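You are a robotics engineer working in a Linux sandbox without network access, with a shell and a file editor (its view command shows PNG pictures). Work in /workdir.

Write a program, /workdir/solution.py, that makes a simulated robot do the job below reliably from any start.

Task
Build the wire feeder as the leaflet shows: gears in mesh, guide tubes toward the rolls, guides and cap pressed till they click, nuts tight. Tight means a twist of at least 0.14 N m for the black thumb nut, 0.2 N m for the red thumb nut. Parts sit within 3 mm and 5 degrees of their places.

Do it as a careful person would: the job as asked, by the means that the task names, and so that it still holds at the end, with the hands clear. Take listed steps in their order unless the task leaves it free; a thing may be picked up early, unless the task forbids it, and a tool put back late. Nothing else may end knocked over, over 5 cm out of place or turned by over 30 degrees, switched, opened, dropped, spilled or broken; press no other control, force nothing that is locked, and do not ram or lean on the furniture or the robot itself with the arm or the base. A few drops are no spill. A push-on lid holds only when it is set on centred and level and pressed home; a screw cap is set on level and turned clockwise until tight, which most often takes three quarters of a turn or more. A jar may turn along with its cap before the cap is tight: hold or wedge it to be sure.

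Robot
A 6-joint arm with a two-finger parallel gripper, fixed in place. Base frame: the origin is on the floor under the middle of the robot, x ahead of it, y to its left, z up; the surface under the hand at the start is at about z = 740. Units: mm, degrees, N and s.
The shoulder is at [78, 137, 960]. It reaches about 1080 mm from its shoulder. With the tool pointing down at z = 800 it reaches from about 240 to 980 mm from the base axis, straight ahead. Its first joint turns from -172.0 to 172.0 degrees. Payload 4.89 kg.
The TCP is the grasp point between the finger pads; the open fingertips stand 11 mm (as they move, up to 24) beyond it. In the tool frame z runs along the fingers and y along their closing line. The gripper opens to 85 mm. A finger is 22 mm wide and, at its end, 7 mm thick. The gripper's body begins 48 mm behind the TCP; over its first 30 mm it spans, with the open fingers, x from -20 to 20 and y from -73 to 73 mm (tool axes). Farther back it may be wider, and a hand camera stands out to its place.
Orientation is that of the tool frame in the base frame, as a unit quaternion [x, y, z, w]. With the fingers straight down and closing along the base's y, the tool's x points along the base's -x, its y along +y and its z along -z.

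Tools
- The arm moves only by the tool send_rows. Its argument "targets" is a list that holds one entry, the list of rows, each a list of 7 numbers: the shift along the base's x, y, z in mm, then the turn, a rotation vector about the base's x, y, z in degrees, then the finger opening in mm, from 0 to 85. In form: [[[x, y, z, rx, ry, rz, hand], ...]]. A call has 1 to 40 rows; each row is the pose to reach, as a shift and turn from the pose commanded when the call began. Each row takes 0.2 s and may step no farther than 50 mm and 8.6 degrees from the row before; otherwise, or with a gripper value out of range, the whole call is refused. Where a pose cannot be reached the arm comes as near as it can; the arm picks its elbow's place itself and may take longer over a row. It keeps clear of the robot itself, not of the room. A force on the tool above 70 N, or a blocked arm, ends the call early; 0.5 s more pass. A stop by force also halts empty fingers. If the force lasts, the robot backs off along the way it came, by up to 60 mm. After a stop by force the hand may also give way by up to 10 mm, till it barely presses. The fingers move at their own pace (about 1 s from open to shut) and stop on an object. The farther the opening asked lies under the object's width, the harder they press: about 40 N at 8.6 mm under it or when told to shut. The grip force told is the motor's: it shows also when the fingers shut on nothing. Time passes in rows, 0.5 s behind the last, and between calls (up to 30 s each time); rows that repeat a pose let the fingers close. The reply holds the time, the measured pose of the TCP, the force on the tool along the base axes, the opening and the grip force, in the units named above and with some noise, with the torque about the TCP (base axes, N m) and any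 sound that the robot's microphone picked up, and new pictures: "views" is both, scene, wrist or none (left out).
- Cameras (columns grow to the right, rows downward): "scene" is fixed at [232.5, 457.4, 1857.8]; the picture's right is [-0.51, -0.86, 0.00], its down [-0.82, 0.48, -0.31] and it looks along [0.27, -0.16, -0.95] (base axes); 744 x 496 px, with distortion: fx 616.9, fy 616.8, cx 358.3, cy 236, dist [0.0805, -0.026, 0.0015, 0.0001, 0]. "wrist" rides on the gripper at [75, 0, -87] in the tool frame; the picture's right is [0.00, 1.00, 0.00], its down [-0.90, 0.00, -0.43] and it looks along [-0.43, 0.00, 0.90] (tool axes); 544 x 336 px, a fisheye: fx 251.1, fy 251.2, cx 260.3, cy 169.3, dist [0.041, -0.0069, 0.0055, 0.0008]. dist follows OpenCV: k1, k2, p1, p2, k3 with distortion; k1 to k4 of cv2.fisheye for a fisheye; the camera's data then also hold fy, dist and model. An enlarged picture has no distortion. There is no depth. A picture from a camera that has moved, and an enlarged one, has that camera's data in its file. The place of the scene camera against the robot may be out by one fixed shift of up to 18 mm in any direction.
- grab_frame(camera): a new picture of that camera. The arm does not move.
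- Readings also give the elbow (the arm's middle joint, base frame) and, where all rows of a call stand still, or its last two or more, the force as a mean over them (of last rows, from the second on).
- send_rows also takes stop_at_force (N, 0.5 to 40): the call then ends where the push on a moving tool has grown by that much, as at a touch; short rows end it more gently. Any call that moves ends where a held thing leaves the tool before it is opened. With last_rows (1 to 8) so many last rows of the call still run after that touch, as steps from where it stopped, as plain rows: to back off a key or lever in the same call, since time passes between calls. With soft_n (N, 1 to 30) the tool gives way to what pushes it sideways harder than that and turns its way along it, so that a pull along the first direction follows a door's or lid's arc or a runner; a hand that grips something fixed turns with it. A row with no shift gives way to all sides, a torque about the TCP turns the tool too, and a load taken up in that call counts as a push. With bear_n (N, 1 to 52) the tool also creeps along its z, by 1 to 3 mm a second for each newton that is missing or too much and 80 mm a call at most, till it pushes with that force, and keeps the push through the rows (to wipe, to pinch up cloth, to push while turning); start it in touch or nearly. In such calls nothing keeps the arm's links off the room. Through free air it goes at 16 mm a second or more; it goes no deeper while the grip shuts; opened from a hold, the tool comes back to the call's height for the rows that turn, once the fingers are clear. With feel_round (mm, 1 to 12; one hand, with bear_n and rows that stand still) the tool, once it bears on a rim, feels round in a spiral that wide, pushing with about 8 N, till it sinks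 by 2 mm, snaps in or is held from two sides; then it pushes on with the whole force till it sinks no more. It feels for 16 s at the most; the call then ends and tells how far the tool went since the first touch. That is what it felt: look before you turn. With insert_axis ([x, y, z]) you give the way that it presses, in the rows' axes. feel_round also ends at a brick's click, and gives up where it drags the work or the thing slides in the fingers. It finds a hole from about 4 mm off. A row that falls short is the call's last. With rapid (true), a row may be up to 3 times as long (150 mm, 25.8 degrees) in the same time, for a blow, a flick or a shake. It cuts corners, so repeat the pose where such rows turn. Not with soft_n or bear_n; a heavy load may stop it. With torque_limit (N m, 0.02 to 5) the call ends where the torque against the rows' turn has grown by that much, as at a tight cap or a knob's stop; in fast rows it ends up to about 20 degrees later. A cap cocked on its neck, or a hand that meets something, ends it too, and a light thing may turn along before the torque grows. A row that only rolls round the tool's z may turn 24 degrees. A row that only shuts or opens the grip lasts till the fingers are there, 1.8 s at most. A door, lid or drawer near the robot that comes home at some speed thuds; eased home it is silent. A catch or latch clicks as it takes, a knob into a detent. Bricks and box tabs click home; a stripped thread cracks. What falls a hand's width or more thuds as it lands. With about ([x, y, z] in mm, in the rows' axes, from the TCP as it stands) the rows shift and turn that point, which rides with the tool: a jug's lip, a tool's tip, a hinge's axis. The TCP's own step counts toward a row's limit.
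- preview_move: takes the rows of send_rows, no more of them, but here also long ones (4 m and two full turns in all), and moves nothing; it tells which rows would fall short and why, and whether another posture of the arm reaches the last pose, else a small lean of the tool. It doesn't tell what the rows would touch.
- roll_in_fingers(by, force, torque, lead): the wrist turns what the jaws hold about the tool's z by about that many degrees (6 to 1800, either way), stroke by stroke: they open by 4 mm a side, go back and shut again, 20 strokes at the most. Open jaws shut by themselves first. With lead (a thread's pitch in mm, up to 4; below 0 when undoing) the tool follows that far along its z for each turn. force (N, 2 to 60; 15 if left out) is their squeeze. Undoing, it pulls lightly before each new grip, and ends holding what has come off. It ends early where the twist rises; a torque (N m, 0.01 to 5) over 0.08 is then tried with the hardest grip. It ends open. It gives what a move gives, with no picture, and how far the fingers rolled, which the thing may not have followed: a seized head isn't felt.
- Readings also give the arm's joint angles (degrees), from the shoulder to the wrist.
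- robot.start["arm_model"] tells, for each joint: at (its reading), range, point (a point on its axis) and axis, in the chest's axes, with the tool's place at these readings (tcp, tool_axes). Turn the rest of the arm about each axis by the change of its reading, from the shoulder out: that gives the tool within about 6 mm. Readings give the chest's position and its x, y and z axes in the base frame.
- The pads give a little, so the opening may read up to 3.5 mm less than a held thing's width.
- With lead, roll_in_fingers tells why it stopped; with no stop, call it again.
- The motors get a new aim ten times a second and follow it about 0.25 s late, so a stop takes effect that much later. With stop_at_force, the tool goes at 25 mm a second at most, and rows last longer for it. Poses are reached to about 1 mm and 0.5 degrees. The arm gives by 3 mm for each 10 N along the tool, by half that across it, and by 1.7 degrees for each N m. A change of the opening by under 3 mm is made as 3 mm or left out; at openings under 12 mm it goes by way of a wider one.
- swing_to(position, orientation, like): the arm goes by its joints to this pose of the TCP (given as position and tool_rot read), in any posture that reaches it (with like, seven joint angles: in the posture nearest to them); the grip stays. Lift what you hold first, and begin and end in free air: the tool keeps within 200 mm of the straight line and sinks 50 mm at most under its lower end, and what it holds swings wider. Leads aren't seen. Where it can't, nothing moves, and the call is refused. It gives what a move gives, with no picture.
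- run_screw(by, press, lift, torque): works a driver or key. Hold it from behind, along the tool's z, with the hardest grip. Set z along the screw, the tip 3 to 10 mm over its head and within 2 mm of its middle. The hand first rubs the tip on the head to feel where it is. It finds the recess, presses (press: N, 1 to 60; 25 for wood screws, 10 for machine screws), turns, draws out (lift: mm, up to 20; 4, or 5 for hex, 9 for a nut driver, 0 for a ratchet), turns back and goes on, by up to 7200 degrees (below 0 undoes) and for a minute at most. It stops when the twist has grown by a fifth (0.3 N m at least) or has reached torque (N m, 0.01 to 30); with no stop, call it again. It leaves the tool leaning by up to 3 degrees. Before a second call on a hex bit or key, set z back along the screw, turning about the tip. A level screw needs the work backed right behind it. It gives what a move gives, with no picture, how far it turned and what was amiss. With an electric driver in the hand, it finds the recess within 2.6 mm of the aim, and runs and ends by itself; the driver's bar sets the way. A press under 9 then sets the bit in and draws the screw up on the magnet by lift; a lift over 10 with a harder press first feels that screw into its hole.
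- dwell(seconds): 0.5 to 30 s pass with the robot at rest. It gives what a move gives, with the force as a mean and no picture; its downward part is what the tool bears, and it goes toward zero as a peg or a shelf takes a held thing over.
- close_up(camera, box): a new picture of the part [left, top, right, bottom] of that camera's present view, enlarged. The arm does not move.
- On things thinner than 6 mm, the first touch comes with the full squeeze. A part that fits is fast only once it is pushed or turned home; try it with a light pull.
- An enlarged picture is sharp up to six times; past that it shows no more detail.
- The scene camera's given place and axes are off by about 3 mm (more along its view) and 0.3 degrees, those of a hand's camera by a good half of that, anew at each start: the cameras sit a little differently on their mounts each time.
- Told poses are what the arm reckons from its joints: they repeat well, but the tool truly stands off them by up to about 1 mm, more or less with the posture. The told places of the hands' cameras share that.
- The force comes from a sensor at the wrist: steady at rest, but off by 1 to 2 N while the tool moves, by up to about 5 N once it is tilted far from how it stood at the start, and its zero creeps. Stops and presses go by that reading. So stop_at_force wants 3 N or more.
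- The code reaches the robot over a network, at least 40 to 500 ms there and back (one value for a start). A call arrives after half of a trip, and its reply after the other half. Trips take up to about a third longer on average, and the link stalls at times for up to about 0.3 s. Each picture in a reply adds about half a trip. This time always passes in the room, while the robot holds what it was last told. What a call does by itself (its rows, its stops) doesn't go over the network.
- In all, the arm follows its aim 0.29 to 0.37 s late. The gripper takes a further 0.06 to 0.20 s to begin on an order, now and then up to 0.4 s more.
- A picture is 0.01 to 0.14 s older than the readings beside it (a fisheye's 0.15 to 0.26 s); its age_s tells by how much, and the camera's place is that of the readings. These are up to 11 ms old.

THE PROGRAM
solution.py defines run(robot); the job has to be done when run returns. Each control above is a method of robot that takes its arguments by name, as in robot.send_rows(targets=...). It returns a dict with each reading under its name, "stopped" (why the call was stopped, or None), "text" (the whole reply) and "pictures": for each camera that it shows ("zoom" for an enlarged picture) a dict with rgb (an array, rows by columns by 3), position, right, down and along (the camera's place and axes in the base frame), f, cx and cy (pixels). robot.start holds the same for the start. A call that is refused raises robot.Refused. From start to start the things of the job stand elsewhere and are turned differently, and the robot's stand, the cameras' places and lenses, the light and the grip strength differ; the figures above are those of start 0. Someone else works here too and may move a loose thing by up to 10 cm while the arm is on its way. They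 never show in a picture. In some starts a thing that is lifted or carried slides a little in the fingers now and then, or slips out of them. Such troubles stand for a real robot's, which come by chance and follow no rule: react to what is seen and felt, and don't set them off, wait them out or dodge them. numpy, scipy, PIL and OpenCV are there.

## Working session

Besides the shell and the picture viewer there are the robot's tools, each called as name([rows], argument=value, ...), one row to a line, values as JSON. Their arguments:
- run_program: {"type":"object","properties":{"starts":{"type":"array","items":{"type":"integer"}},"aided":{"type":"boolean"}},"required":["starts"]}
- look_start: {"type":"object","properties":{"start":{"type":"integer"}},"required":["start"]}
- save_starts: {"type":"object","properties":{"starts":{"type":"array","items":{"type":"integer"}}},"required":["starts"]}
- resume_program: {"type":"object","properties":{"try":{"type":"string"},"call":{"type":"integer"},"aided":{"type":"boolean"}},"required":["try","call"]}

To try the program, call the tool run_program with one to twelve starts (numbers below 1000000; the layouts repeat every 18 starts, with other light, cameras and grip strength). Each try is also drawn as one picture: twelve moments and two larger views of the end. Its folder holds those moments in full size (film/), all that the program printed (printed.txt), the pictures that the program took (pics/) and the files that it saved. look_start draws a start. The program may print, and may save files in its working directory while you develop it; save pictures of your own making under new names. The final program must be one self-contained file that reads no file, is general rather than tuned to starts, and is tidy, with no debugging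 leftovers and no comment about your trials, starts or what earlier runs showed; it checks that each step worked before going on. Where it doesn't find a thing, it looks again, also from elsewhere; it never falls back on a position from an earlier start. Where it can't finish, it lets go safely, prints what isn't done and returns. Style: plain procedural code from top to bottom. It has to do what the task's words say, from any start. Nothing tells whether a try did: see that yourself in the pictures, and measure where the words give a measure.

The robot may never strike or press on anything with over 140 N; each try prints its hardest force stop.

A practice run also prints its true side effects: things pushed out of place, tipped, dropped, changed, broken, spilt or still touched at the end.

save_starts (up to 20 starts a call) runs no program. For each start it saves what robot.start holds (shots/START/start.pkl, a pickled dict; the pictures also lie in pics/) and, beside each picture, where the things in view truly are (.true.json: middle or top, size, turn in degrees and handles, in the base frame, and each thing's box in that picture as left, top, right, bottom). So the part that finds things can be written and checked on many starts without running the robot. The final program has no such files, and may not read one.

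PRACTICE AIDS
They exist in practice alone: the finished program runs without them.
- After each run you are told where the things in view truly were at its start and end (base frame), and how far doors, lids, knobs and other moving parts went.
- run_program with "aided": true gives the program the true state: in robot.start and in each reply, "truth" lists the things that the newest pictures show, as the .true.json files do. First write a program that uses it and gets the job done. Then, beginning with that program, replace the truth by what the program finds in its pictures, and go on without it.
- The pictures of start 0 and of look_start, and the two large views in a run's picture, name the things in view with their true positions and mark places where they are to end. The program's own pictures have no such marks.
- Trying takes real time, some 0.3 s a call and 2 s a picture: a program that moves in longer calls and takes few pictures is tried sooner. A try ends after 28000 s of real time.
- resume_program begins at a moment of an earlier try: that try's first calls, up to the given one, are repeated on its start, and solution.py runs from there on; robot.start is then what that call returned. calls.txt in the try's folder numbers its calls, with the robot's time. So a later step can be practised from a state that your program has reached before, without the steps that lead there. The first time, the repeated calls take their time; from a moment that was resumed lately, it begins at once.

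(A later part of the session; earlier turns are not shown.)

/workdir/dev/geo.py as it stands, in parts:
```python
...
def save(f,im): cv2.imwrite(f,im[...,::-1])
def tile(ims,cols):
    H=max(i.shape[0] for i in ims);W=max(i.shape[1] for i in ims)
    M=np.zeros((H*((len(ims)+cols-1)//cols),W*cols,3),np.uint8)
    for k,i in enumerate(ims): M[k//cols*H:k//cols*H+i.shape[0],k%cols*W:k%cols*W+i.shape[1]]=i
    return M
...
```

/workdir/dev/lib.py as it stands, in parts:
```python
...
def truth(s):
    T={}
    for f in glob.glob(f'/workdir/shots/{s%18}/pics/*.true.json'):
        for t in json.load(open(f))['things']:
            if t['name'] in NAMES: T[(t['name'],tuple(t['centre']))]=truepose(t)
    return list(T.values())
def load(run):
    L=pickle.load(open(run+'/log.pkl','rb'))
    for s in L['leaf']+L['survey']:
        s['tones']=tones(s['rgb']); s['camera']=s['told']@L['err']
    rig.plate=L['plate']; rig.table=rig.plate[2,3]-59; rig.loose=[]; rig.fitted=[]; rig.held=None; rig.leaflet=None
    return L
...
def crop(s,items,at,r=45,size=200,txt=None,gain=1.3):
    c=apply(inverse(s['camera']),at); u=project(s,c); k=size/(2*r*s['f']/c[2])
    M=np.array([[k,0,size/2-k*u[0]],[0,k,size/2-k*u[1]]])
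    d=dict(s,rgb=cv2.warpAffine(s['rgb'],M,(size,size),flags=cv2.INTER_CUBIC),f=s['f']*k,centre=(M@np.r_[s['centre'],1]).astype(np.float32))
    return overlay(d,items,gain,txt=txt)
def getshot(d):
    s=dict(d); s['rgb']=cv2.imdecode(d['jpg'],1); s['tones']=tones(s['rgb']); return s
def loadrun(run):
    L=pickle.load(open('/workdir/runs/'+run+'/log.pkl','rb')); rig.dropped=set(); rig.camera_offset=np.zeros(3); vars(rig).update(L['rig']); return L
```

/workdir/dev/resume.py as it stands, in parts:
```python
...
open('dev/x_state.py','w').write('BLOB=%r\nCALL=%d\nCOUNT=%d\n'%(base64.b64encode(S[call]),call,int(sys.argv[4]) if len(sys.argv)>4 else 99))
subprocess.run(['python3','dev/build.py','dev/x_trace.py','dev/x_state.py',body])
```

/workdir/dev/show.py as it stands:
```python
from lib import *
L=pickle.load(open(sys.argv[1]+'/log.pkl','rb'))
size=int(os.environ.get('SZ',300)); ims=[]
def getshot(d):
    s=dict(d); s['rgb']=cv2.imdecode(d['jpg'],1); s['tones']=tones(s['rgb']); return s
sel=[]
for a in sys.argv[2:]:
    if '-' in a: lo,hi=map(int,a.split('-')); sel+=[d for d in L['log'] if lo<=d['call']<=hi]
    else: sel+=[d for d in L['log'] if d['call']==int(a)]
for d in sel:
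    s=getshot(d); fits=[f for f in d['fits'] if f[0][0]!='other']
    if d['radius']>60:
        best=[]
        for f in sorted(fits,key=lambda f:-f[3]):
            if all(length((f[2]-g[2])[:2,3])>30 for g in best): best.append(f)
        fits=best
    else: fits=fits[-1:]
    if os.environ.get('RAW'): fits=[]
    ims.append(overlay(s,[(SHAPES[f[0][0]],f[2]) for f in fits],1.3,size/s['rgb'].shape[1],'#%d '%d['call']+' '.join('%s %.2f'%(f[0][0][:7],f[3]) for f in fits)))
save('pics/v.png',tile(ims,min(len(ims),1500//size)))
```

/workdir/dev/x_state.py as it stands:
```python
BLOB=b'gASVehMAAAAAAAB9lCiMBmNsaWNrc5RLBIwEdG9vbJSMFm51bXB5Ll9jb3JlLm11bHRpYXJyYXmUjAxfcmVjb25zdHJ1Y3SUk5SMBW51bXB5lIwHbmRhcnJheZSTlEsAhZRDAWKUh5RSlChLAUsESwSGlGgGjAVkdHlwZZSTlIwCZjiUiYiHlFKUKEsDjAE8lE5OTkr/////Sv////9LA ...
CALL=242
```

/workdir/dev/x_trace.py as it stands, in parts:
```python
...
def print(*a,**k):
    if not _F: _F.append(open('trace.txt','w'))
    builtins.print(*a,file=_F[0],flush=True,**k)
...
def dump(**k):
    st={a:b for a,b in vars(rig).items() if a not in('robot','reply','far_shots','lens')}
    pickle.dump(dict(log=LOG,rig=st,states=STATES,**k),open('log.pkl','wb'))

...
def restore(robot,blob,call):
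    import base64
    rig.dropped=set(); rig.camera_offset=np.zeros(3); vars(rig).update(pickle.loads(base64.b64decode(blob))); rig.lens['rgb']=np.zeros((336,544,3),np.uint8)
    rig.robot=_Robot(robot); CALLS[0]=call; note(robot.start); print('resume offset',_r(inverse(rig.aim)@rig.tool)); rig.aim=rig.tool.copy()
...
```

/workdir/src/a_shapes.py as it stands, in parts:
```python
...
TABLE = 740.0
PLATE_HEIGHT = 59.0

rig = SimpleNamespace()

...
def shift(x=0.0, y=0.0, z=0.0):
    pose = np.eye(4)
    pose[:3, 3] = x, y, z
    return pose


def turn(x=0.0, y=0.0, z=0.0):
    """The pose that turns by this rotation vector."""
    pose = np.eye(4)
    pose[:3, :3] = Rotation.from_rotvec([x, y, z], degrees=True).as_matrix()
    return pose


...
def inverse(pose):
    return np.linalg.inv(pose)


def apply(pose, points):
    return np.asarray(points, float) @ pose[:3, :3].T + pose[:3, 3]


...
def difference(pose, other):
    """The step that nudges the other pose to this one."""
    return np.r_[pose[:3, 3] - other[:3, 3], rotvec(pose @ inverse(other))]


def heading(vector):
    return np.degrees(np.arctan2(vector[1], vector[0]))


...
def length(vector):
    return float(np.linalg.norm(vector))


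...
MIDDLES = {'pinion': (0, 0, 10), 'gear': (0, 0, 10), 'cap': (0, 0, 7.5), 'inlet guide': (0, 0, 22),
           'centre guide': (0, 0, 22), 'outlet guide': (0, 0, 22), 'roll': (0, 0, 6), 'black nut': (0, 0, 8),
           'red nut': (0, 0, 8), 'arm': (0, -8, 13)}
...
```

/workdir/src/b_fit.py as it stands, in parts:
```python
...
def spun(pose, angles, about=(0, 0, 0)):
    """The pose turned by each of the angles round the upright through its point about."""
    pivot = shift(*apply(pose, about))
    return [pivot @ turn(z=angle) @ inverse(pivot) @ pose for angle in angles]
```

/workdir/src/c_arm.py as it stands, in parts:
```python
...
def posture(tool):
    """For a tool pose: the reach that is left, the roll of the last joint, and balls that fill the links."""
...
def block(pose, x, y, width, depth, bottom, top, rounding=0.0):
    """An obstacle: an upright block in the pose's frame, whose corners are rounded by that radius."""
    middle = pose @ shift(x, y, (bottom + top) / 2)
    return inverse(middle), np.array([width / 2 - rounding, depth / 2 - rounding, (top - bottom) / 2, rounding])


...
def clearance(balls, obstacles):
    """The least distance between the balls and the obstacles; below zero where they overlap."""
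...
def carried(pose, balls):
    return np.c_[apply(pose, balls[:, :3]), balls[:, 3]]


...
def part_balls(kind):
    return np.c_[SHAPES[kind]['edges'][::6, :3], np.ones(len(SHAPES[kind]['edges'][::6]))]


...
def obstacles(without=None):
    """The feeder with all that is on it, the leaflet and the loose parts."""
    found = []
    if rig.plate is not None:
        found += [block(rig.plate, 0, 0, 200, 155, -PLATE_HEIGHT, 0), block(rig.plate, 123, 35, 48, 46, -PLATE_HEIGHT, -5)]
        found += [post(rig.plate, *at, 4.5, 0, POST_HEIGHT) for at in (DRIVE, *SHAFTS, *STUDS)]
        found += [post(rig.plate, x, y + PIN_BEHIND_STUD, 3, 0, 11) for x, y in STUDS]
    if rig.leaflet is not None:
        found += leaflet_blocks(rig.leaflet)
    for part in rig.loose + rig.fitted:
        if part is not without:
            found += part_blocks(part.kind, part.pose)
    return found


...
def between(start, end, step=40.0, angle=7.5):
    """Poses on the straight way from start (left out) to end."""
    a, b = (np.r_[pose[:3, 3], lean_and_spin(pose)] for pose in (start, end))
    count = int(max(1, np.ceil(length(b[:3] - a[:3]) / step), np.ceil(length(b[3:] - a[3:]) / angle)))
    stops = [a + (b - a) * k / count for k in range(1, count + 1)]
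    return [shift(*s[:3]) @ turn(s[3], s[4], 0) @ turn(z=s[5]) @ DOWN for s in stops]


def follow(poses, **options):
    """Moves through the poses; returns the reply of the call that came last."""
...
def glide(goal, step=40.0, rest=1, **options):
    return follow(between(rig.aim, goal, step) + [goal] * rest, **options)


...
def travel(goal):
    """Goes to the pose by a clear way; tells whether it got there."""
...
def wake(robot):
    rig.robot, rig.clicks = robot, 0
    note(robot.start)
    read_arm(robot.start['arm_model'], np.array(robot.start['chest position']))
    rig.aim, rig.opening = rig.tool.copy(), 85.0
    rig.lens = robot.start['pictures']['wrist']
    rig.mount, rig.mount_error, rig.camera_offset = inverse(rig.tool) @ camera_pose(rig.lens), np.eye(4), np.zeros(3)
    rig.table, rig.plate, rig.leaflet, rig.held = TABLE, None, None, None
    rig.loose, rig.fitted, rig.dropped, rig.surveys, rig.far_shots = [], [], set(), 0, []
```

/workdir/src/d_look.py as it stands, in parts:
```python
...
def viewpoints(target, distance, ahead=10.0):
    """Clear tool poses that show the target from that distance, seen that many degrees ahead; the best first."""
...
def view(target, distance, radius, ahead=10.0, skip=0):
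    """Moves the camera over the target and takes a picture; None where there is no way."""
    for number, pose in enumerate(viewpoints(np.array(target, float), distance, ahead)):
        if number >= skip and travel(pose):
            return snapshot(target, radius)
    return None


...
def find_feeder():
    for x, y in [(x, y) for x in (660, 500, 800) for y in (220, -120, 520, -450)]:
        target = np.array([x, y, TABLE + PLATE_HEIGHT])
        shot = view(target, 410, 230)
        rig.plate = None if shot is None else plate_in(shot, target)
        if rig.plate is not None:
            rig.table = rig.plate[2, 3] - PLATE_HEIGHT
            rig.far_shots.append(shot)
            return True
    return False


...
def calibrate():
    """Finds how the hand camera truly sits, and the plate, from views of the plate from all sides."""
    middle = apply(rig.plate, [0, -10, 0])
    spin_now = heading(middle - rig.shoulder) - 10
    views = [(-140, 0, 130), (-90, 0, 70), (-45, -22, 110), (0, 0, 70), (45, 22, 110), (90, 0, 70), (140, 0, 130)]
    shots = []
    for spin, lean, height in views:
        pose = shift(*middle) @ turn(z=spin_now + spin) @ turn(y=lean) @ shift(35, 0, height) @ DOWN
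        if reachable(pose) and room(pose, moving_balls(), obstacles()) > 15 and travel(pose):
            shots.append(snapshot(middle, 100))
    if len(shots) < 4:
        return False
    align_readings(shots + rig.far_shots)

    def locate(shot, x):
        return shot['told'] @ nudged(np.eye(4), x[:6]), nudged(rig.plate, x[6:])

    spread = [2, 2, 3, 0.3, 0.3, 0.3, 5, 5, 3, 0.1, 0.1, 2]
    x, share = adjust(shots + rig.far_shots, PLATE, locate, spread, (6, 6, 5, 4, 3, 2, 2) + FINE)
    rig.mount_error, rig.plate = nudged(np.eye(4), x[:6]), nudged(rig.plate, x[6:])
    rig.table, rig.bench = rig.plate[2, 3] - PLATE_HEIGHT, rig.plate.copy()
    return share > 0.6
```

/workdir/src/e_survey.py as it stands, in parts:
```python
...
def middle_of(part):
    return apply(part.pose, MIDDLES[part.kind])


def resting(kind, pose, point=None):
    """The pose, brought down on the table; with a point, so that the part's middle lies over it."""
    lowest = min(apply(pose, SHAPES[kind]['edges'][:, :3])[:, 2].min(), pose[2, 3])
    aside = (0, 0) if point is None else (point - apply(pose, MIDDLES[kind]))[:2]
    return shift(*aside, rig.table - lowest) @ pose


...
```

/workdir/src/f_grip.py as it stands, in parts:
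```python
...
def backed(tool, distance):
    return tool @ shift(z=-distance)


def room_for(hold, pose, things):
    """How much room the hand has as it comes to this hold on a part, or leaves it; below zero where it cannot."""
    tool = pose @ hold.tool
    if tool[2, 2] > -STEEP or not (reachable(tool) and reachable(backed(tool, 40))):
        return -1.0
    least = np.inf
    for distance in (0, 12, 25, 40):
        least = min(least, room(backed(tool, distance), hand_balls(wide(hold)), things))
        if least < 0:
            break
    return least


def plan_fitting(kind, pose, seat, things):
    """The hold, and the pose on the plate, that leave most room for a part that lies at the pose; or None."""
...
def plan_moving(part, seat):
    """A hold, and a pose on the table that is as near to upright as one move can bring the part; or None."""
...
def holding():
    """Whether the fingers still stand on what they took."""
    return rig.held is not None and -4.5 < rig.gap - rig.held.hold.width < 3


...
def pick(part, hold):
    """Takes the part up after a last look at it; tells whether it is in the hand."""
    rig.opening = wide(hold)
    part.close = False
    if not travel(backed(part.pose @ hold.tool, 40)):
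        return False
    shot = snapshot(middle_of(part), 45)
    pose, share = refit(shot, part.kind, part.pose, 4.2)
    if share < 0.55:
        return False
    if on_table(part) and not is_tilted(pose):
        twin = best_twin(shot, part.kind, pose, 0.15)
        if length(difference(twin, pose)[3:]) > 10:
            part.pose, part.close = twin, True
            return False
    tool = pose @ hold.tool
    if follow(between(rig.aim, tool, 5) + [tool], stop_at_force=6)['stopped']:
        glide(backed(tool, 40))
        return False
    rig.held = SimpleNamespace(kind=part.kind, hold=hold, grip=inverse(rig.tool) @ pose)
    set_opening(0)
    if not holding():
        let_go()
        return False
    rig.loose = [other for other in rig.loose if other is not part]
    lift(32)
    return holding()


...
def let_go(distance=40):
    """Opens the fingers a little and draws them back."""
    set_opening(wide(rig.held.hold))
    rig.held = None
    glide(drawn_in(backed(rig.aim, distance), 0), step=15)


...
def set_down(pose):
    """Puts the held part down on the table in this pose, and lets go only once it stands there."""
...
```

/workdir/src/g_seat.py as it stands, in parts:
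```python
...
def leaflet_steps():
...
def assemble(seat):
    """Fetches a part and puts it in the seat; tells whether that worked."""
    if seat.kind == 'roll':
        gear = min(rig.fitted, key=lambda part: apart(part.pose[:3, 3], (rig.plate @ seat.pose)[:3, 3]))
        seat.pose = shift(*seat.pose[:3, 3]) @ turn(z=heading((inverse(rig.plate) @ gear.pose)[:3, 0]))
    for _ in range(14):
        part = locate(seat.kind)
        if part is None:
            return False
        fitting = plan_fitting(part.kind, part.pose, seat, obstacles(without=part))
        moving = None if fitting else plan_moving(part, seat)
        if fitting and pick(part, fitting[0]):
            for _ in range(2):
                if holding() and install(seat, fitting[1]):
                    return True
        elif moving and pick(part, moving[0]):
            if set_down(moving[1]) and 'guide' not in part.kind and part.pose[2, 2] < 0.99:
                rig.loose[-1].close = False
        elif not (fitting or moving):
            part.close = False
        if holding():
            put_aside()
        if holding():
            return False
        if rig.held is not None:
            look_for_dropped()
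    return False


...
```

```bash
cd /workdir; grep -c leant runs/02[58]*/trace.txt | tr '\n' ' '; echo; grep -n -m3 -B14 leant runs/028_start8/trace.txt | head -40 | cut -c1-330; grep -n -m1 -B8 leant runs/028_start21/trace.txt | cut -c1-330; ls runs/028_start8 runs/028_start8/film; sed -n 221,222p runs/028_start8/calls.txt | cut -c1-300
```

```text
runs/025_start20/trace.txt:0 runs/025_start23/trace.txt:0 runs/025_start28/trace.txt:0 runs/025_start4/trace.txt:0 runs/025_start7/trace.txt:0 runs/025_start9/trace.txt:0 runs/028_start0/trace.txt:0 runs/028_start11/trace.txt:0 runs/028_start12/trace.txt:0 runs/028_start13/trace.txt:0 runs/028_start14/trace.txt:0 runs/028_start16/trace.txt:0 runs/028_start17/trace.txt:0 runs/028_start21/trace.txt:14 runs/028_start28/trace.txt:0 runs/028_start6/trace.txt:0 runs/028_start8/trace.txt:11 runs/028_start9/trace.txt:0 
109-    TRAVEL FAILED 1 calls; from P(413.3 667.4 797.8|128.6 -74.5 53.3) to P(432.5 628.2 818.7|-119.9 84.0 50.1) at P(432.0 629.1 818.2|-121.5 84.9 47.5) reach 265 roll -69 stopped in row 13: the held thing left the tool; the commanded pose is now the measured one
110-#190 t375  set_down  -> False 
111-The outlet guide slipped out of the fingers.
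112-#195 t387   look_round  -> None cpu9
113-#195 t387  look_for_dropped  -> None cpu9
114-#197 t393   inspect (<kind=outlet guide pose=P(425.6 644.5 747.5|-88.7 -17.9 17.9) share=0.85 close=False>) -> None 
115-#197 t393  locate (outlet guide) -> <kind=outlet guide pose=P(425.8 644.6 747.5|-88.7 -17.7 17.7) share=0.79 close=True> 
116-#197 t393  plan_moving  -> (<width=44 risk=0.00>,P(437.4 646.3 747.5|-87.8 -23.5 23.5)) 
117-#202 t404  pick  -> True 
118-    grip change [-0.0 -0.1 -0.4] [-0.0 0.0 0.1] shares 0.99 0.99 0.99 gap 43.9 N 38.0 
119-   #206 send_rows {'stop_at_force': 4.0} [-401.1 -199.4 -34.4] F [0.4, -0.3, 0.6] M [0.08, 0.03, 0.02] gap 43.9 | stopped in row 8: force
120-#208 t412  set_down  -> True 
121-#208 t412  locate (outlet guide) -> <kind=outlet guide pose=P(437.4 646.3 747.5|-87.8 -23.5 23.5) share=1.00 close=True> 
122-#208 t412  plan_moving  -> (<width=12 risk=0.00>,P(426.4 665.3 738.7|0.0 0.0 20.0)) 
123:   #209 send_rows {} [-429.3 -221.3 -0.8] F [0.0, -0.1, 0.3] M [0.07, 0.01, 0.02] gap 21.1 | the wrist leant on something, up to 82 N / hardest press of base, trunk or arm so far: 81 N / stops so far: 1 / stopped in row 15: the arm was blocked (hand on something outside)
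124-    TRAVEL FAILED 1 calls; from P(426.2 666.0 802.9|46.5 -173.9 0.0) to P(399.1 712.6 794.1|128.7 -74.3 53.3) at P(404.4 694.5 796.6|128.1 -83.1 52.2) reach 15 roll -45 stopped in row 15: the arm was blocked (hand on something outside); the commanded pose is now the measured one
125-#209 t417  pick  -> False 
126-#211 t419   inspect (<kind=outlet guide pose=P(437.4 646.3 747.5|-87.8 -23.5 23.5) share=1.00 close=False>) -> None 
127-#211 t419  locate (outlet guide) -> <kind=outlet guide pose=P(436.3 646.5 747.5|-87.8 -23.2 23.2) share=0.83 close=True> 
128-#211 t419  plan_moving  -> (<width=12 risk=0.00>,P(426.4 665.3 738.7|0.0 0.0 20.0)) 
129:   #212 send_rows {} [-435.1 -224.4 5.8] F [-0.1, -0.2, 0.6] M [0.08, 0.02, 0.02] gap 21.1 | the wrist leant on something, up to 69 N / hardest press of base, trunk or arm so far: 81 N / stops so far: 2 / stopped in row 8: the arm was blocked
130-    TRAVEL FAILED 1 calls; from P(406.3 698.1 867.6|-156.8 88.4 0.0) to P(398.4 713.1 794.1|128.4 -74.7 53.2) at P(401.4 700.3 803.2|132.3 -76.8 48.2) reach 14 roll -45 stopped in row 8: the arm was blocked; the commanded pose is now the measured one
131-#212 t425  pick  -> False 
132-#214 t428   inspect (<kind=outlet guide pose=P(436.3 646.5 747.5|-87.8 -23.2 23.2) share=0.83 close=False>) -> None 
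133-#214 t428  locate (outlet guide) -> <kind=outlet guide pose=P(436.1 646.5 747.5|-87.8 -23.3 23.3) share=0.87 close=True> 
134-#214 t428  plan_moving  -> (<width=12 risk=0.00>,P(426.4 665.3 738.7|0.0 0.0 20.0)) 
135:   #215 send_rows {} [-434.1 -226.0 5.6] F [-0.4, -0.1, 0.5] M [0.08, -0.02, 0.03] gap 21.1 | the wrist leant on something, up to 68 N / hardest press of base, trunk or arm so far: 81 N / stops so far: 3 / stopped in row 8: the arm was blocked
47-   #97 send_rows {'bear_n': 26} [0.9 -43.8 42.7] F [-4.7, -1.1, 22.3] M [0.0, -0.01, 0.02] gap 18.0 | mean force: [-6.02, 0.34, 21.56] / heard: snap
48-    at let-go cap P(1.1 -43.8 15.7|0.0 -0.3 44.8) F [-4.7, -1.1, 22.3]
49-    seat cap P(-0.0 -0.0 0.7|0.0 0.0 0.0) share 0.81
50-#100 t254  install  -> True 
51-#100 t254 assemble  -> True 
52-#102 t258   inspect (<kind=inlet guide pose=P(815.8 191.7 747.7|7.4 -123.7 -123.7) share=0.87 close=False>) -> None 
53-#102 t258  locate (inlet guide) -> <kind=inlet guide pose=P(816.1 191.6 747.7|7.4 -123.7 -123.7) share=0.82 close=True> 
54-#102 t258  plan_moving  -> (<width=12 risk=0.00>,P(804.1 215.0 738.9|0.0 0.0 160.0)) 
55:   #103 send_rows {} [-433.9 85.9 9.7] F [-1.0, 0.7, 1.7] M [0.03, -0.14, 0.12] gap 21.6 | the wrist leant on something, up to 19 N / stops so far: 1 / stopped in row 20: the arm was blocked (hand on something outside)
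runs/028_start8:
calls.txt
film
film.png
log.pkl
pics
printed.txt
solution.py
trace.txt

runs/028_start8/film:
00_0s.png
01_22s.png
02_43s.png
03_92s.png
04_119s.png
05_144s.png
06_186s.png
07_218s.png
08_275s.png
09_344s.png
10_407s.png
11_501s.png
221 449.0 s send_rows
222 451.3 s send_rows
```

View /workdir/runs/028_start8/film.png

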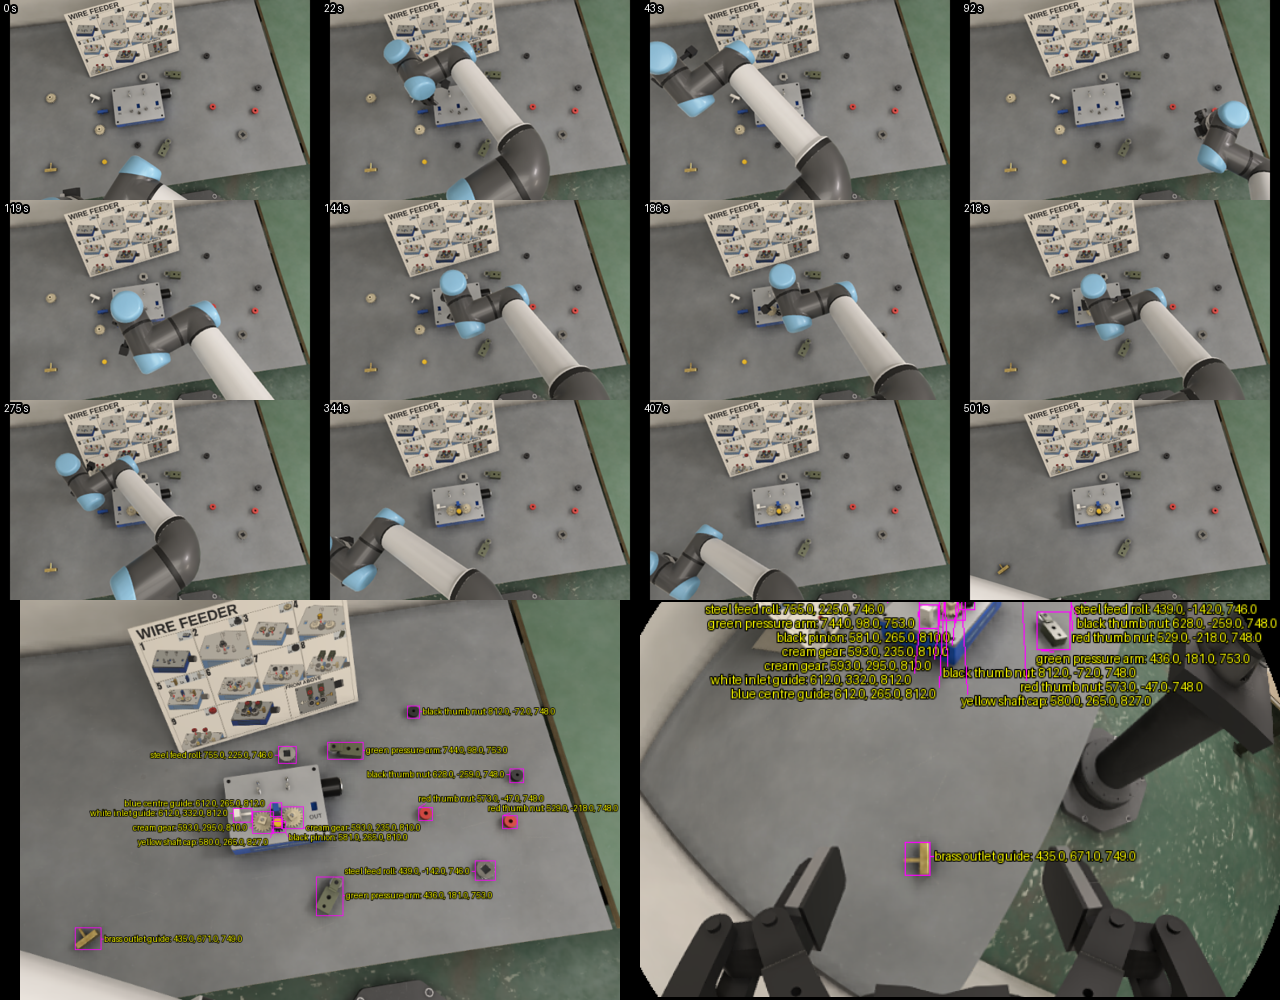

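```bash
cd /workdir; python3 - <<'E'
import cv2,numpy as np,glob
ims=[cv2.imread(f) for f in ['runs/028_start21/film/00_0s.png']+sorted(glob.glob('runs/028_start21/film/11*'))]
print([i.shape for i in ims])
for s in (0,2,3,5,7,10,13,15,17): ims.append(cv2.imread(glob.glob(f'shots/{s}/pics/*scene.png')[0]))
ims=[cv2.resize(i,(420,280)) for i in ims]; ims.append(ims[0]*0)
cv2.imwrite('pics/v.png',np.vstack([np.hstack(ims[i:i+4]) for i in (0,4,8)]))
E
```

```text
[(400, 640, 3), (400, 640, 3)]
```

View /workdir/pics/v.png

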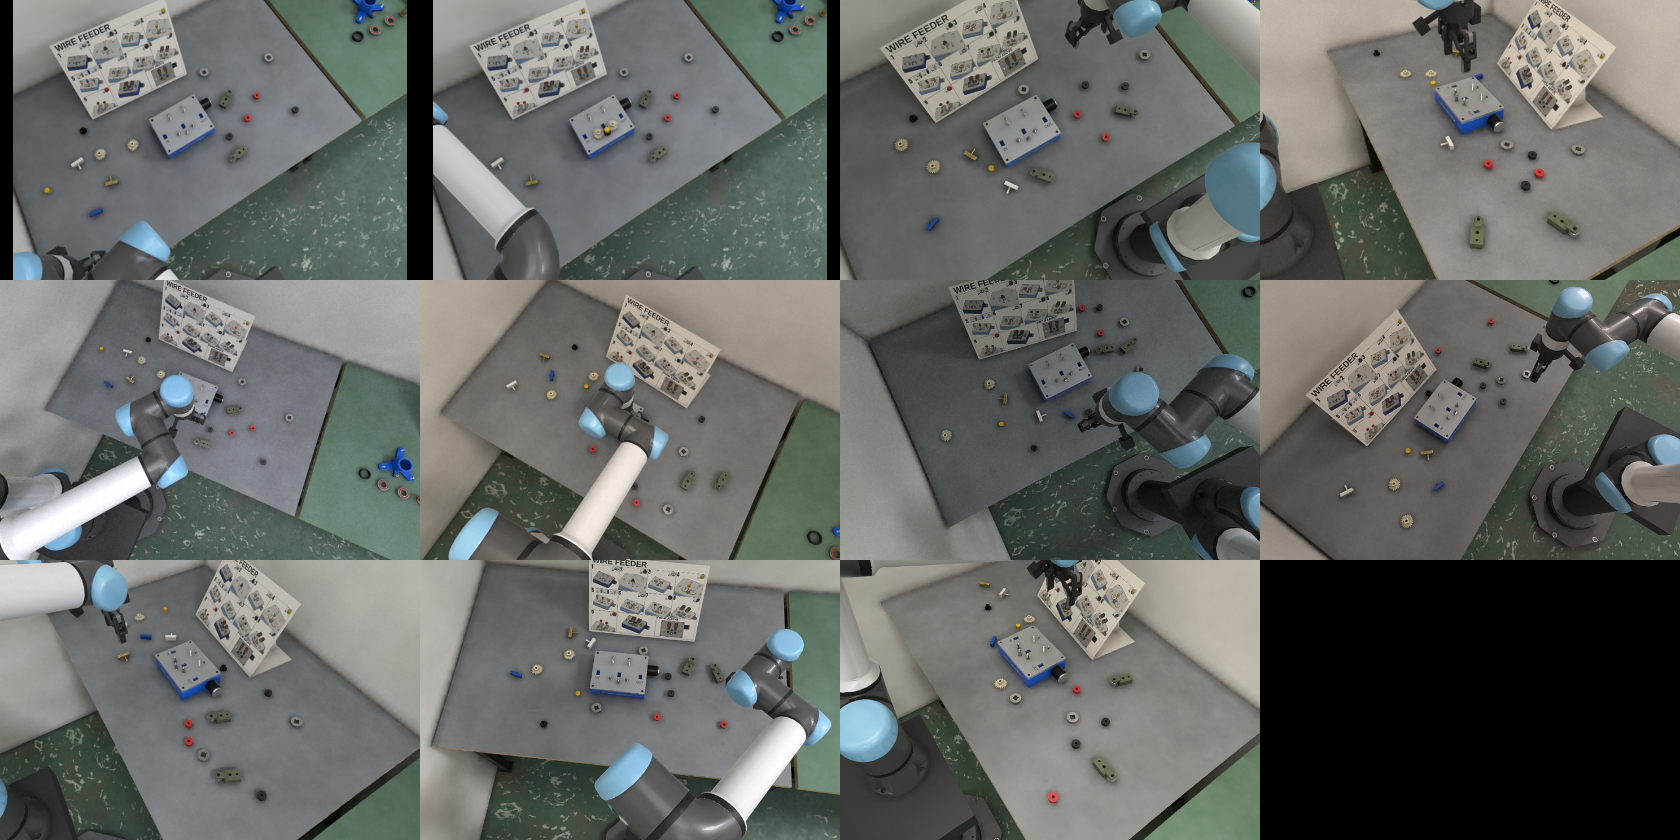

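```bash
cd /workdir; cat > dev/t24.py <<'E'
from lib import *
def P(p,r): return shift(*p)@turn(*r)
for run,poses in (('028_start8',[P((404.4,694.5,796.6),(128.1,-83.1,52.2)),P((400.7,699.5,803.2),(132.1,-76.8,48.3))]),('028_start21',[P((812.2,261.2,812.9),(110.2,-108.7,35.9)),P((814.4,249.1,812.1),(110.2,-108.6,36.0)),P((816.3,243.6,815.4),(109.4,-108.1,37.7))])):
    L=loadrun(run); print(run,rig.bench[:3,3],heading(rig.bench[:3,0]))
    for T in poses:
        b=carried(inverse(rig.bench),posture(T)[3]); print((b[:,0]-b[:,3])[:7])
ims=[]
import geo
for s in (0,2,3,5,7,10,13,15):
    c=json.load(open(glob.glob(f'shots/{s}/pics/*scene.json')[0])); im=cv2.imread(glob.glob(f'shots/{s}/pics/*scene.png')[0])[...,::-1]
    body=[t for f in glob.glob(f'shots/{s}/pics/*.true.json') for t in json.load(open(f))['things'] if 'body' in t['name']]
    if not body: continue
    pl=shift(body[0]['centre'][0],body[0]['centre'][1]+23,740)@turn(z=-90)
    xs,ys=np.arange(-900,900,4.),np.arange(700,-500,-4.)
    pts=apply(pl,np.stack([*np.meshgrid(xs,ys),np.zeros((len(ys),len(xs)))],-1)).reshape(-1,3)
    cam=(pts-c['position'])@np.array([c['right'],c['down'],c['along']]).T
    K=np.array([[c['f'],0,c['cx']],[0,c.get('fy',c['f']),c['cy']],[0,0,1]])
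    px=cv2.projectPoints(cam,np.zeros(3),np.zeros(3),K,np.array(c['dist'],float))[0].reshape(len(ys),len(xs),2).astype(np.float32)
    v=cv2.remap(np.ascontiguousarray(im),px[...,0],px[...,1],cv2.INTER_LINEAR)
    for x in (-650,650): v[::4,int((x+900)/4)]=(255,0,255)
    for y in (-325,475): v[int((700-y)/4),::4]=(255,0,255)
    ims.append(v)
save('pics/v.png',tile(ims,3))
E
python3 dev/t24.py
```

```text
028_start8 [624.69 264.51 797.65] -90.23246009870654
[-576.3  -622.9  -643.08 -548.16 -518.71 -557.   -482.67]
[-578.   -623.45 -642.96 -547.66 -518.22 -556.49 -482.18]
028_start21 [ 724.37 -185.15  797.86] -89.96160745802175
[-588.82 -633.78 -653.01 -607.36 -543.95 -626.38 -466.34]
[-576.93 -621.97 -641.25 -596.87 -533.16 -615.98 -455.18]
[-574.66 -620.82 -640.75 -596.   -532.27 -615.12 -454.26]
```

View /workdir/pics/v.png

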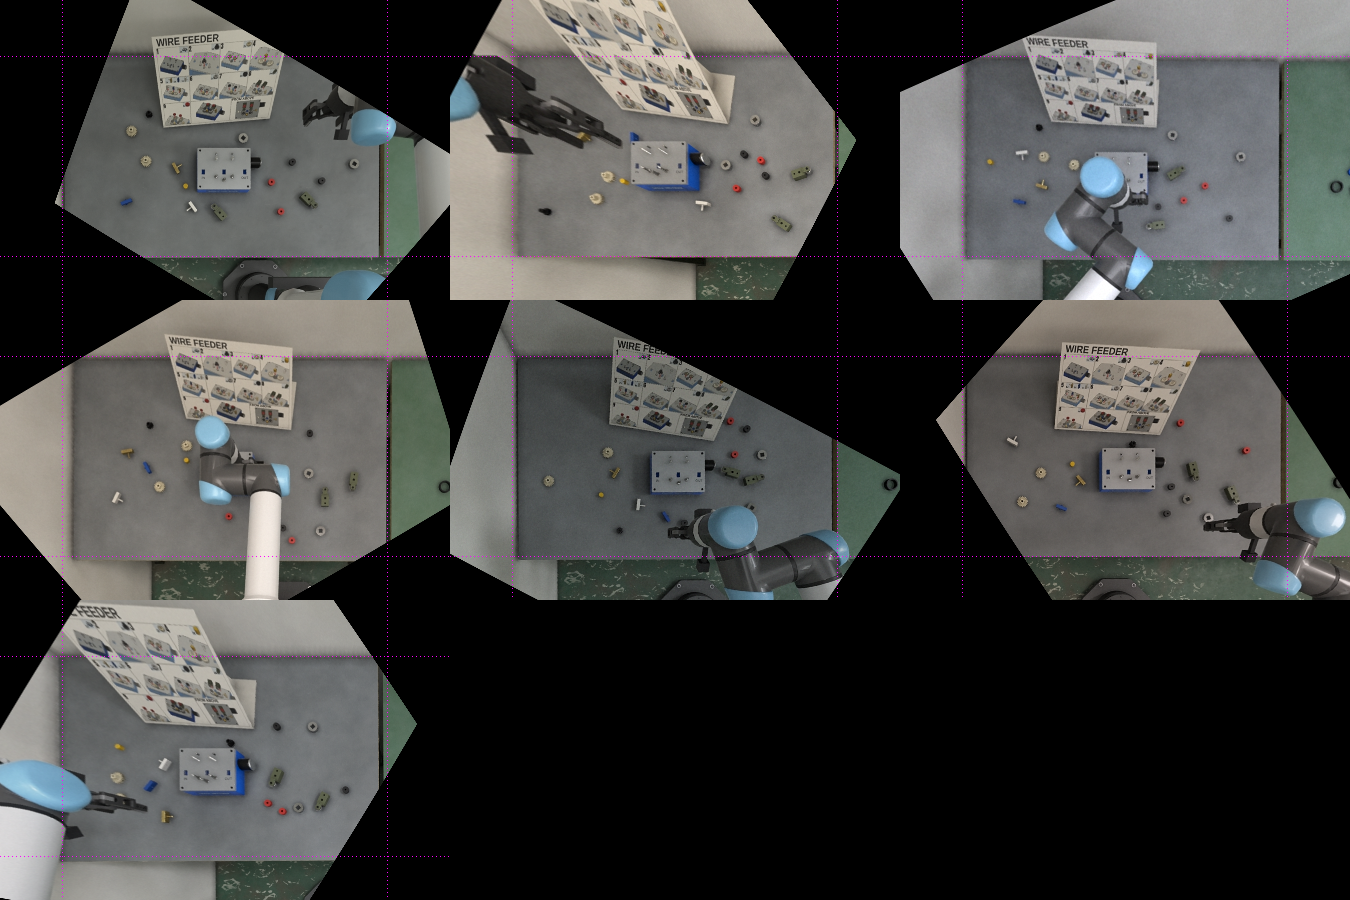

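```bash
cd /workdir; grep -n -A26 -m1 'slipped' runs/028_start16/trace.txt | cut -c1-150 | head -30; SZ=250 python3 dev/show.py runs/028_start16 95-130 196-226
```

```text
54:The cap slipped out of the fingers.
55-#109 t251   look_round  -> None cpu9
56-#109 t251  look_for_dropped  -> None cpu9
57-#111 t259   inspect (<kind=cap pose=P(441.0 290.7 754.0|0.0 180.0 0.0) share=0.78 close=False>) -> None 
58-#111 t259  locate (cap) -> <kind=cap pose=P(441.0 290.9 754.0|0.0 180.0 0.0) share=0.98 close=True> 
59-#111 t259  plan_moving  -> (<width=18 risk=0.00>,P(443.5 302.4 748.0|19.2 109.1 -104.1)) 
60-#116 t270  pick  -> True 
61-    grip change [-0.0 -0.5 -0.5] [-0.0 0.0 0.0] shares 1.00 1.00 1.00 gap 17.6 N 42.0 
62-   #120 send_rows {'stop_at_force': 4.0} [-98.3 -183.6 -31.7] F [-2.4, -2.5, 2.4] M [0.28, -0.39, 0.27] gap 17.6 | stopped in row 7: force
63-#122 t282  set_down  -> True 
64-#124 t284   inspect (<kind=cap pose=P(443.5 302.4 748.0|19.2 109.1 -104.1) share=1.00 close=False>) -> None 
65-#124 t284  locate (cap) -> <kind=cap pose=P(445.3 287.9 748.0|-76.3 64.5 76.3) share=0.83 close=True> 
66-#124 t284  plan_moving  -> (<width=18 risk=10.29>,P(444.8 295.0 739.0|0.0 0.0 100.0)) 
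67-#130 t300  pick  -> True 
68-    grip change [0.0 -0.0 -0.7] [-0.0 0.0 -0.0] shares 0.87 0.87 0.88 gap 17.6 N 41.5 
69-   #134 send_rows {'stop_at_force': 4.0} [-64.5 -176.9 -32.9] F [2.8, -0.7, -3.3] M [0.56, 0.36, 0.36] gap 17.6 | stopped in row 7: force
70-#136 t311  set_down  -> True 
71-#138 t314   inspect (<kind=cap pose=P(444.8 295.0 739.0|0.0 0.0 100.0) share=1.00 close=False>) -> None 
72-#138 t314  locate (cap) -> <kind=cap pose=P(445.2 294.9 754.0|0.0 180.0 0.0) share=0.98 close=True> 
73-#138 t314  plan_moving  -> (<width=18 risk=0.00>,P(443.5 302.4 748.0|19.2 109.1 -104.1)) 
74-#144 t329  pick  -> True 
75-    grip change [0.0 -0.3 -0.0] [0.0 0.0 -0.0] shares 1.00 1.00 1.00 gap 17.9 N 41.6 
76-   #148 send_rows {'stop_at_force': 4.0} [-98.4 -183.3 -31.4] F [-2.5, -1.9, 2.1] M [0.22, -0.39, 0.26] gap 17.9 | stopped in row 7: force
77-#150 t340  set_down  -> True 
78-#152 t342   inspect (<kind=cap pose=P(443.5 302.4 748.0|19.2 109.1 -104.1) share=1.00 close=False>) -> None 
79-#152 t342  locate (cap) -> <kind=cap pose=P(448.1 288.8 748.0|-76.7 64.2 76.7) share=0.82 close=True> 
80-#152 t342  plan_moving  -> (<width=18 risk=10.29>,P(444.8 295.0 739.0|0.0 0.0 100.0)) 
```

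View /workdir/pics/v.png

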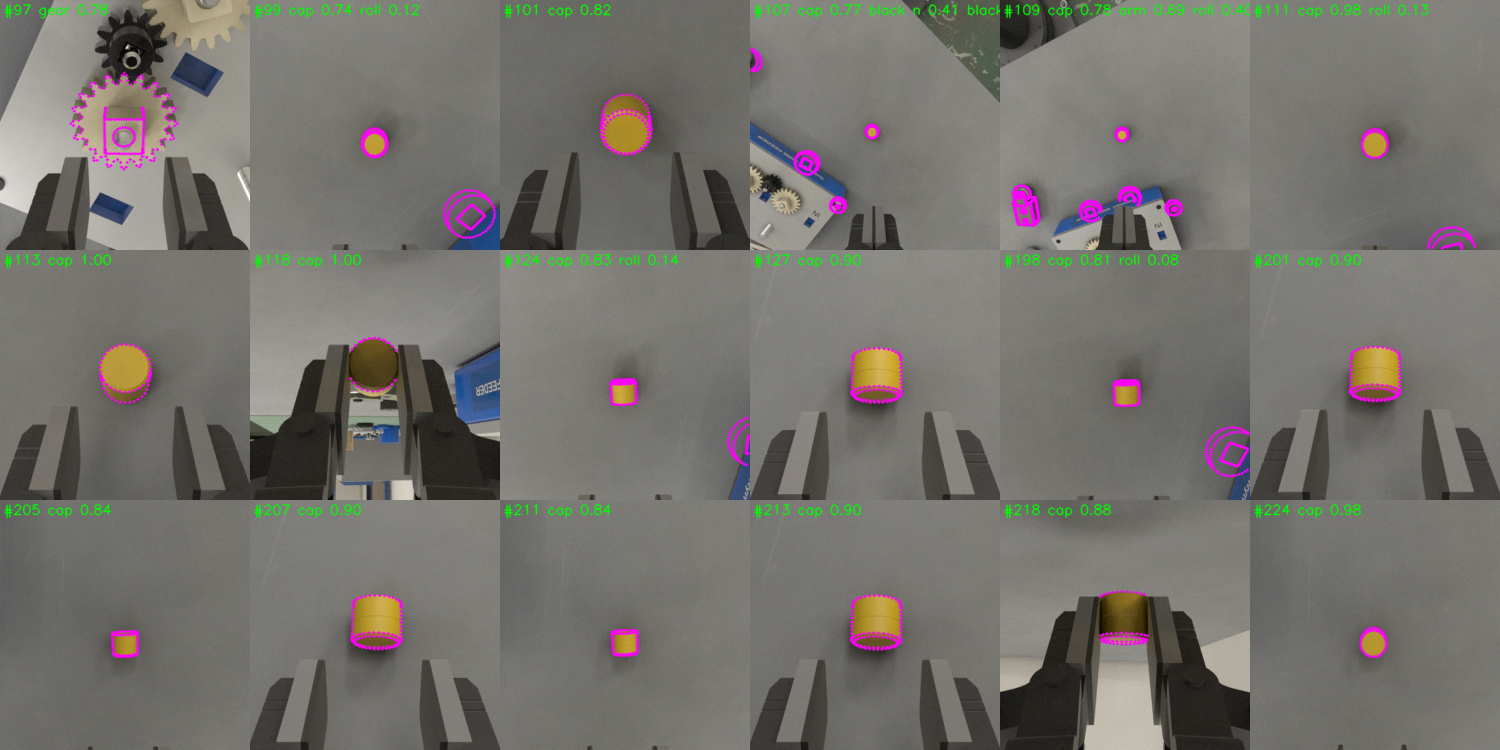

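```bash
cd /workdir; cat > dev/t25.py <<'E'
from lib import *
L=loadrun('028_start16'); ims=[]
for d in L['log']:
    if d['call'] in(113,127,132,218):
        s=getshot(d); f=d['fits'][-1]
        ims.append(crop(s,[],apply(f[2],[0,0,7]),16,350,gain=1.8))
save('pics/v.png',tile(ims,4))
E
python3 dev/t25.py
```

```text
(no output)
```

View /workdir/pics/v.png

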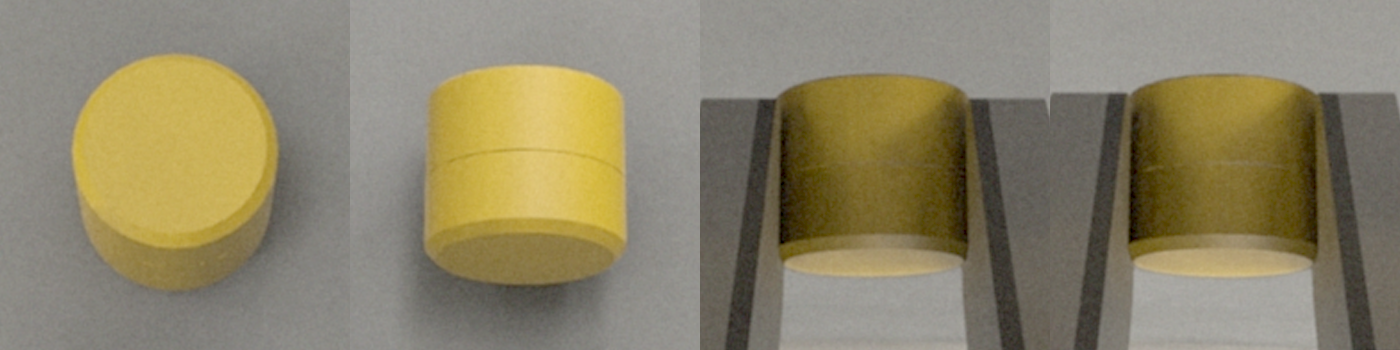

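```bash
cd /workdir; python3 - <<'E'
p='src/a_shapes.py'; s=open(p).read()
s=s.replace('''PLATE_HEIGHT = 59.0
''','''PLATE_HEIGHT = 59.0
LEFT_WALL, BACK_WALL = 630.0, 458.0  # from the feeder, which stands in the middle of a bench in a corner of the room
''')
open(p,'w').write(s)
p='src/c_arm.py'; s=open(p).read()
s=s.replace('''    """The feeder with all that is on it, the leaflet and the loose parts."""
    found = []
    if rig.plate is not None:
''','''    """The walls, the feeder with all that is on it, the leaflet and the loose parts."""
    found = []
    if rig.plate is not None:
        found += [block(rig.bench, -LEFT_WALL - 500, 0, 1000, 4000, -900, 1500)]
        found += [block(rig.bench, 0, BACK_WALL + 500, 4000, 1000, -900, 1500)]
''')
s=s.replace("rig.loose, rig.fitted, rig.dropped, rig.surveys, rig.far_shots = [], [], set(), 0, []","rig.loose, rig.fitted, rig.dropped, rig.surveys, rig.far_shots, rig.misses = [], [], set(), 0, [], []")
open(p,'w').write(s)
p='src/d_look.py'; s=open(p).read()
s=s.replace("for y in (220, -120, 520, -450)]","for y in (200, -120, -450)]")
s=s.replace("            rig.table = rig.plate[2, 3] - PLATE_HEIGHT\n","            rig.table, rig.bench = rig.plate[2, 3] - PLATE_HEIGHT, rig.plate.copy()\n")
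open(p,'w').write(s)
p='src/f_grip.py'; s=open(p).read()
s=s.replace('''        return -1.0
    least = np.inf
''','''        return -1.0
    if any(length(difference(tool, miss) / [6, 6, 6, 20, 20, 20]) < 1 for miss in rig.misses):
        return -1.0
    least = np.inf
''')
s=s.replace('''    if not travel(backed(part.pose @ hold.tool, 40)):
        return False
''','''    if not travel(backed(part.pose @ hold.tool, 40)):
        rig.misses.append(part.pose @ hold.tool)
        return False
''')
s=s.replace('''    if follow(between(rig.aim, tool, 5) + [tool], stop_at_force=6)['stopped']:
        glide(backed(tool, 40))
        return False
''','''    if follow(between(rig.aim, tool, 5) + [tool], stop_at_force=6)['stopped']:
        short = length((rig.tool - tool)[:3, 3])
        glide(backed(tool, 40 if short > 2 else short + 1))
        if short > 2:
            rig.misses.append(tool)
            return False
''')
s=s.replace('''    if not holding():
        let_go()
        return False
''','''    if not holding():
        rig.misses.append(tool)
        let_go()
        return False
''')
open(p,'w').write(s)
p='src/g_seat.py'; s=open(p).read()
s=s.replace('''            if set_down(moving[1]) and 'guide' not in part.kind and part.pose[2, 2] < 0.99:
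                rig.loose[-1].close = False
        elif not (fitting or moving):
            part.close = False
''','''            set_down(moving[1])
        elif not (fitting or moving):
            part.close, rig.misses = False, []
''')
open(p,'w').write(s)
for p in ('dev/x_trace.py','dev/lib.py'):
    s=open(p).read(); s=s.replace("rig.dropped=set(); rig.camera_offset=np.zeros(3);","rig.dropped=set(); rig.misses=[]; rig.camera_offset=np.zeros(3);"); open(p,'w').write(s)
E
cat > dev/x_e1.py <<'E'
def run(robot):
    restore(robot,BLOB,CALL)
    p=[q for q in rig.loose if q.kind=='cap'][0]
    m=middle_of(p)
    for skip in (0,4,8,10): view(m,130,30,ahead=30,skip=skip)
    dump()
E
python3 dev/resume.py 028_start16 122 dev/x_e1.py
cat > dev/t26.py <<'E'
from lib import *
RUNS=['028_start0','023_start1','025_start20','028_start21','025_start4','025_start23','028_start6','025_start7','028_start8','028_start9','028_start28','028_start11','028_start12','028_start13','028_start14','022_start15','028_start16','028_start17']
rng=np.random.default_rng(int(sys.argv[1])); span=float(sys.argv[2])
for run in RUNS[int(sys.argv[3])::2]:
    L=loadrun(run); rig.misses=[]; rig.held=None; rig.fitted=[]; rig.plate=rig.bench.copy(); rig.gap=rig.opening=85
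    rig.loose=[SimpleNamespace(kind=k,pose=resting(k,T),share=1,close=True) for k,T in truth(int(run.split('start')[1]))]
    out=[]; t=time.time()
    for seat in leaflet_steps():
        C=[p for p in rig.loose if p.kind==seat.kind]
        if not C: out.append('?'); continue
        part=C[0]
        for _ in range(50 if span else 0):
            a=rng.uniform(0,6.3); q=spun(shift(span*np.cos(a),span*np.sin(a))@part.pose,[rng.uniform(-40,40)],MIDDLES[part.kind])[0]
            loc=apply(inverse(rig.bench),q[:3,3])
            if clearance(carried(q,part_balls(part.kind)),obstacles(part))>12 and loc[1]>-290: part.pose=q; break
        where=np.round(apply(inverse(rig.bench),middle_of(part))[:2]).astype(int).tolist(); n=0
        if next(viewpoints(middle_of(part),210),None) is None: out.append('NOVIEW%s'%where)
        while not (f:=plan_fitting(part.kind,part.pose,seat,obstacles(part))) and n<4:
            m=plan_moving(part,seat); n+=1
            if m is None: n=9; break
            part.pose=m[1]
        out.append(str(n) if n<=('guide' in seat.kind) else '[%s %s %d]'%(seat.kind,where,n))
        rig.loose=[p for p in rig.loose if p is not part]; rig.fitted.append(SimpleNamespace(kind=seat.kind,pose=rig.plate@(f[1] if f else seat.pose)))
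    V=[len(list(viewpoints(apply(rig.bench,[x,y,-50]),400))) for x, y in ((0, -170), (-380, -170), (-380, 150), (0, 150), (380, 150), (380, -170))]
    print(run,''.join(out),V,'%.0fs'%(time.time()-t),flush=True)
E
(python3 dev/t26.py 0 0 0 & python3 dev/t26.py 0 0 1; wait)
```

```text
023_start1 [pinion [-494, 19] 1][gear [-314, 153] 1]001110[roll [198, -214] 1]000000 [31, 55, 33, 55, 55, 20] 6s
028_start0 [pinion [-289, 229] 1]0[gear [-357, 163] 1]01[centre guide [-377, -116] 2][outlet guide [-184, 16] 2]0000000[red nut [229, -155] 1] [31, 55, 33, 55, 44, 17] 8s
028_start21 0000[inlet guide [-398, 90] 2][centre guide [-409, -104] 2]1[roll [469, 77] 1]0000000 [32, 32, 50, 52, 33, 55] 5s
025_start20 0000[inlet guide [119, -129] 2][centre guide [-150, 122] 2][outlet guide [-346, 135] 2]00000000 [31, 55, 33, 55, 55, 31] 5s
025_start4 000011[outlet guide [-290, 15] 2]00000000 [31, 42, 44, 55, 41, 44] 5s
025_start23 [pinion [-318, 203] 1]0001[centre guide [-325, 33] 2]10[roll [363, -219] 1]0[black nut [214, -207] 1]000NOVIEW[250, -257][red nut [250, -257] 1] [31, 55, 44, 55, 55, 20] 10s
028_start6 0[gear [-290, -26] 1]0011[outlet guide [-403, -91] 2]00000000 [43, 44, 22, 44, 44, 32] 5s
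028_start8 0000[inlet guide [-180, 68] 2]1[outlet guide [-373, -207] 2]00000000 [31, 55, 33, 55, 55, 20] 5s
025_start7 0[gear [-502, -23] 1][gear [-267, 89] 1]01[centre guide [-39, -166] 2]10000000[red nut [216, 210] 1] [37, 55, 33, 44, 55, 31] 7s
028_start28 000011[outlet guide [-175, -32] 2]00000000 [32, 55, 33, 55, 46, 32] 4s
028_start9 000[cap [-260, 136] 1]11[outlet guide [-316, 21] 2]00000000 [42, 44, 22, 44, 55, 31] 6s
028_start11 00001[centre guide [-175, 18] 2]100000000 [31, 55, 33, 55, 55, 20] 4s
028_start12 [pinion [-359, 150] 1]00[cap [-438, 26] 1][inlet guide [-183, -47] 2]110000[arm [234, 13] 1][arm [323, -1] 1]00 [32, 55, 33, 55, 46, 32] 9s
028_start13 000[cap [-380, 111] 1][inlet guide [-202, 41] 2]1100000000 [31, 55, 33, 55, 55, 31] 6s
028_start14 00[gear [-358, 145] 1]0[inlet guide [-183, -28] 2]1[outlet guide [-270, 36] 2][roll [218, -230] 1]0000[arm [310, 203] 1]00 [31, 55, 33, 55, 55, 20] 7s
022_start15 0000[inlet guide [-127, 131] 2][centre guide [-391, -33] 2][outlet guide [-215, 168] 2]00000[arm [260, 76] 1]00 [31, 55, 44, 55, 55, 20] 5s
028_start16 0000[inlet guide [-250, 190] 2]1100000000 [31, 55, 44, 55, 55, 20] 4s
028_start17 00001[centre guide [-155, -67] 2][outlet guide [-481, 74] 2][roll [115, -135] 1]0000000 [20, 43, 44, 44, 54, 20] 6s
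```

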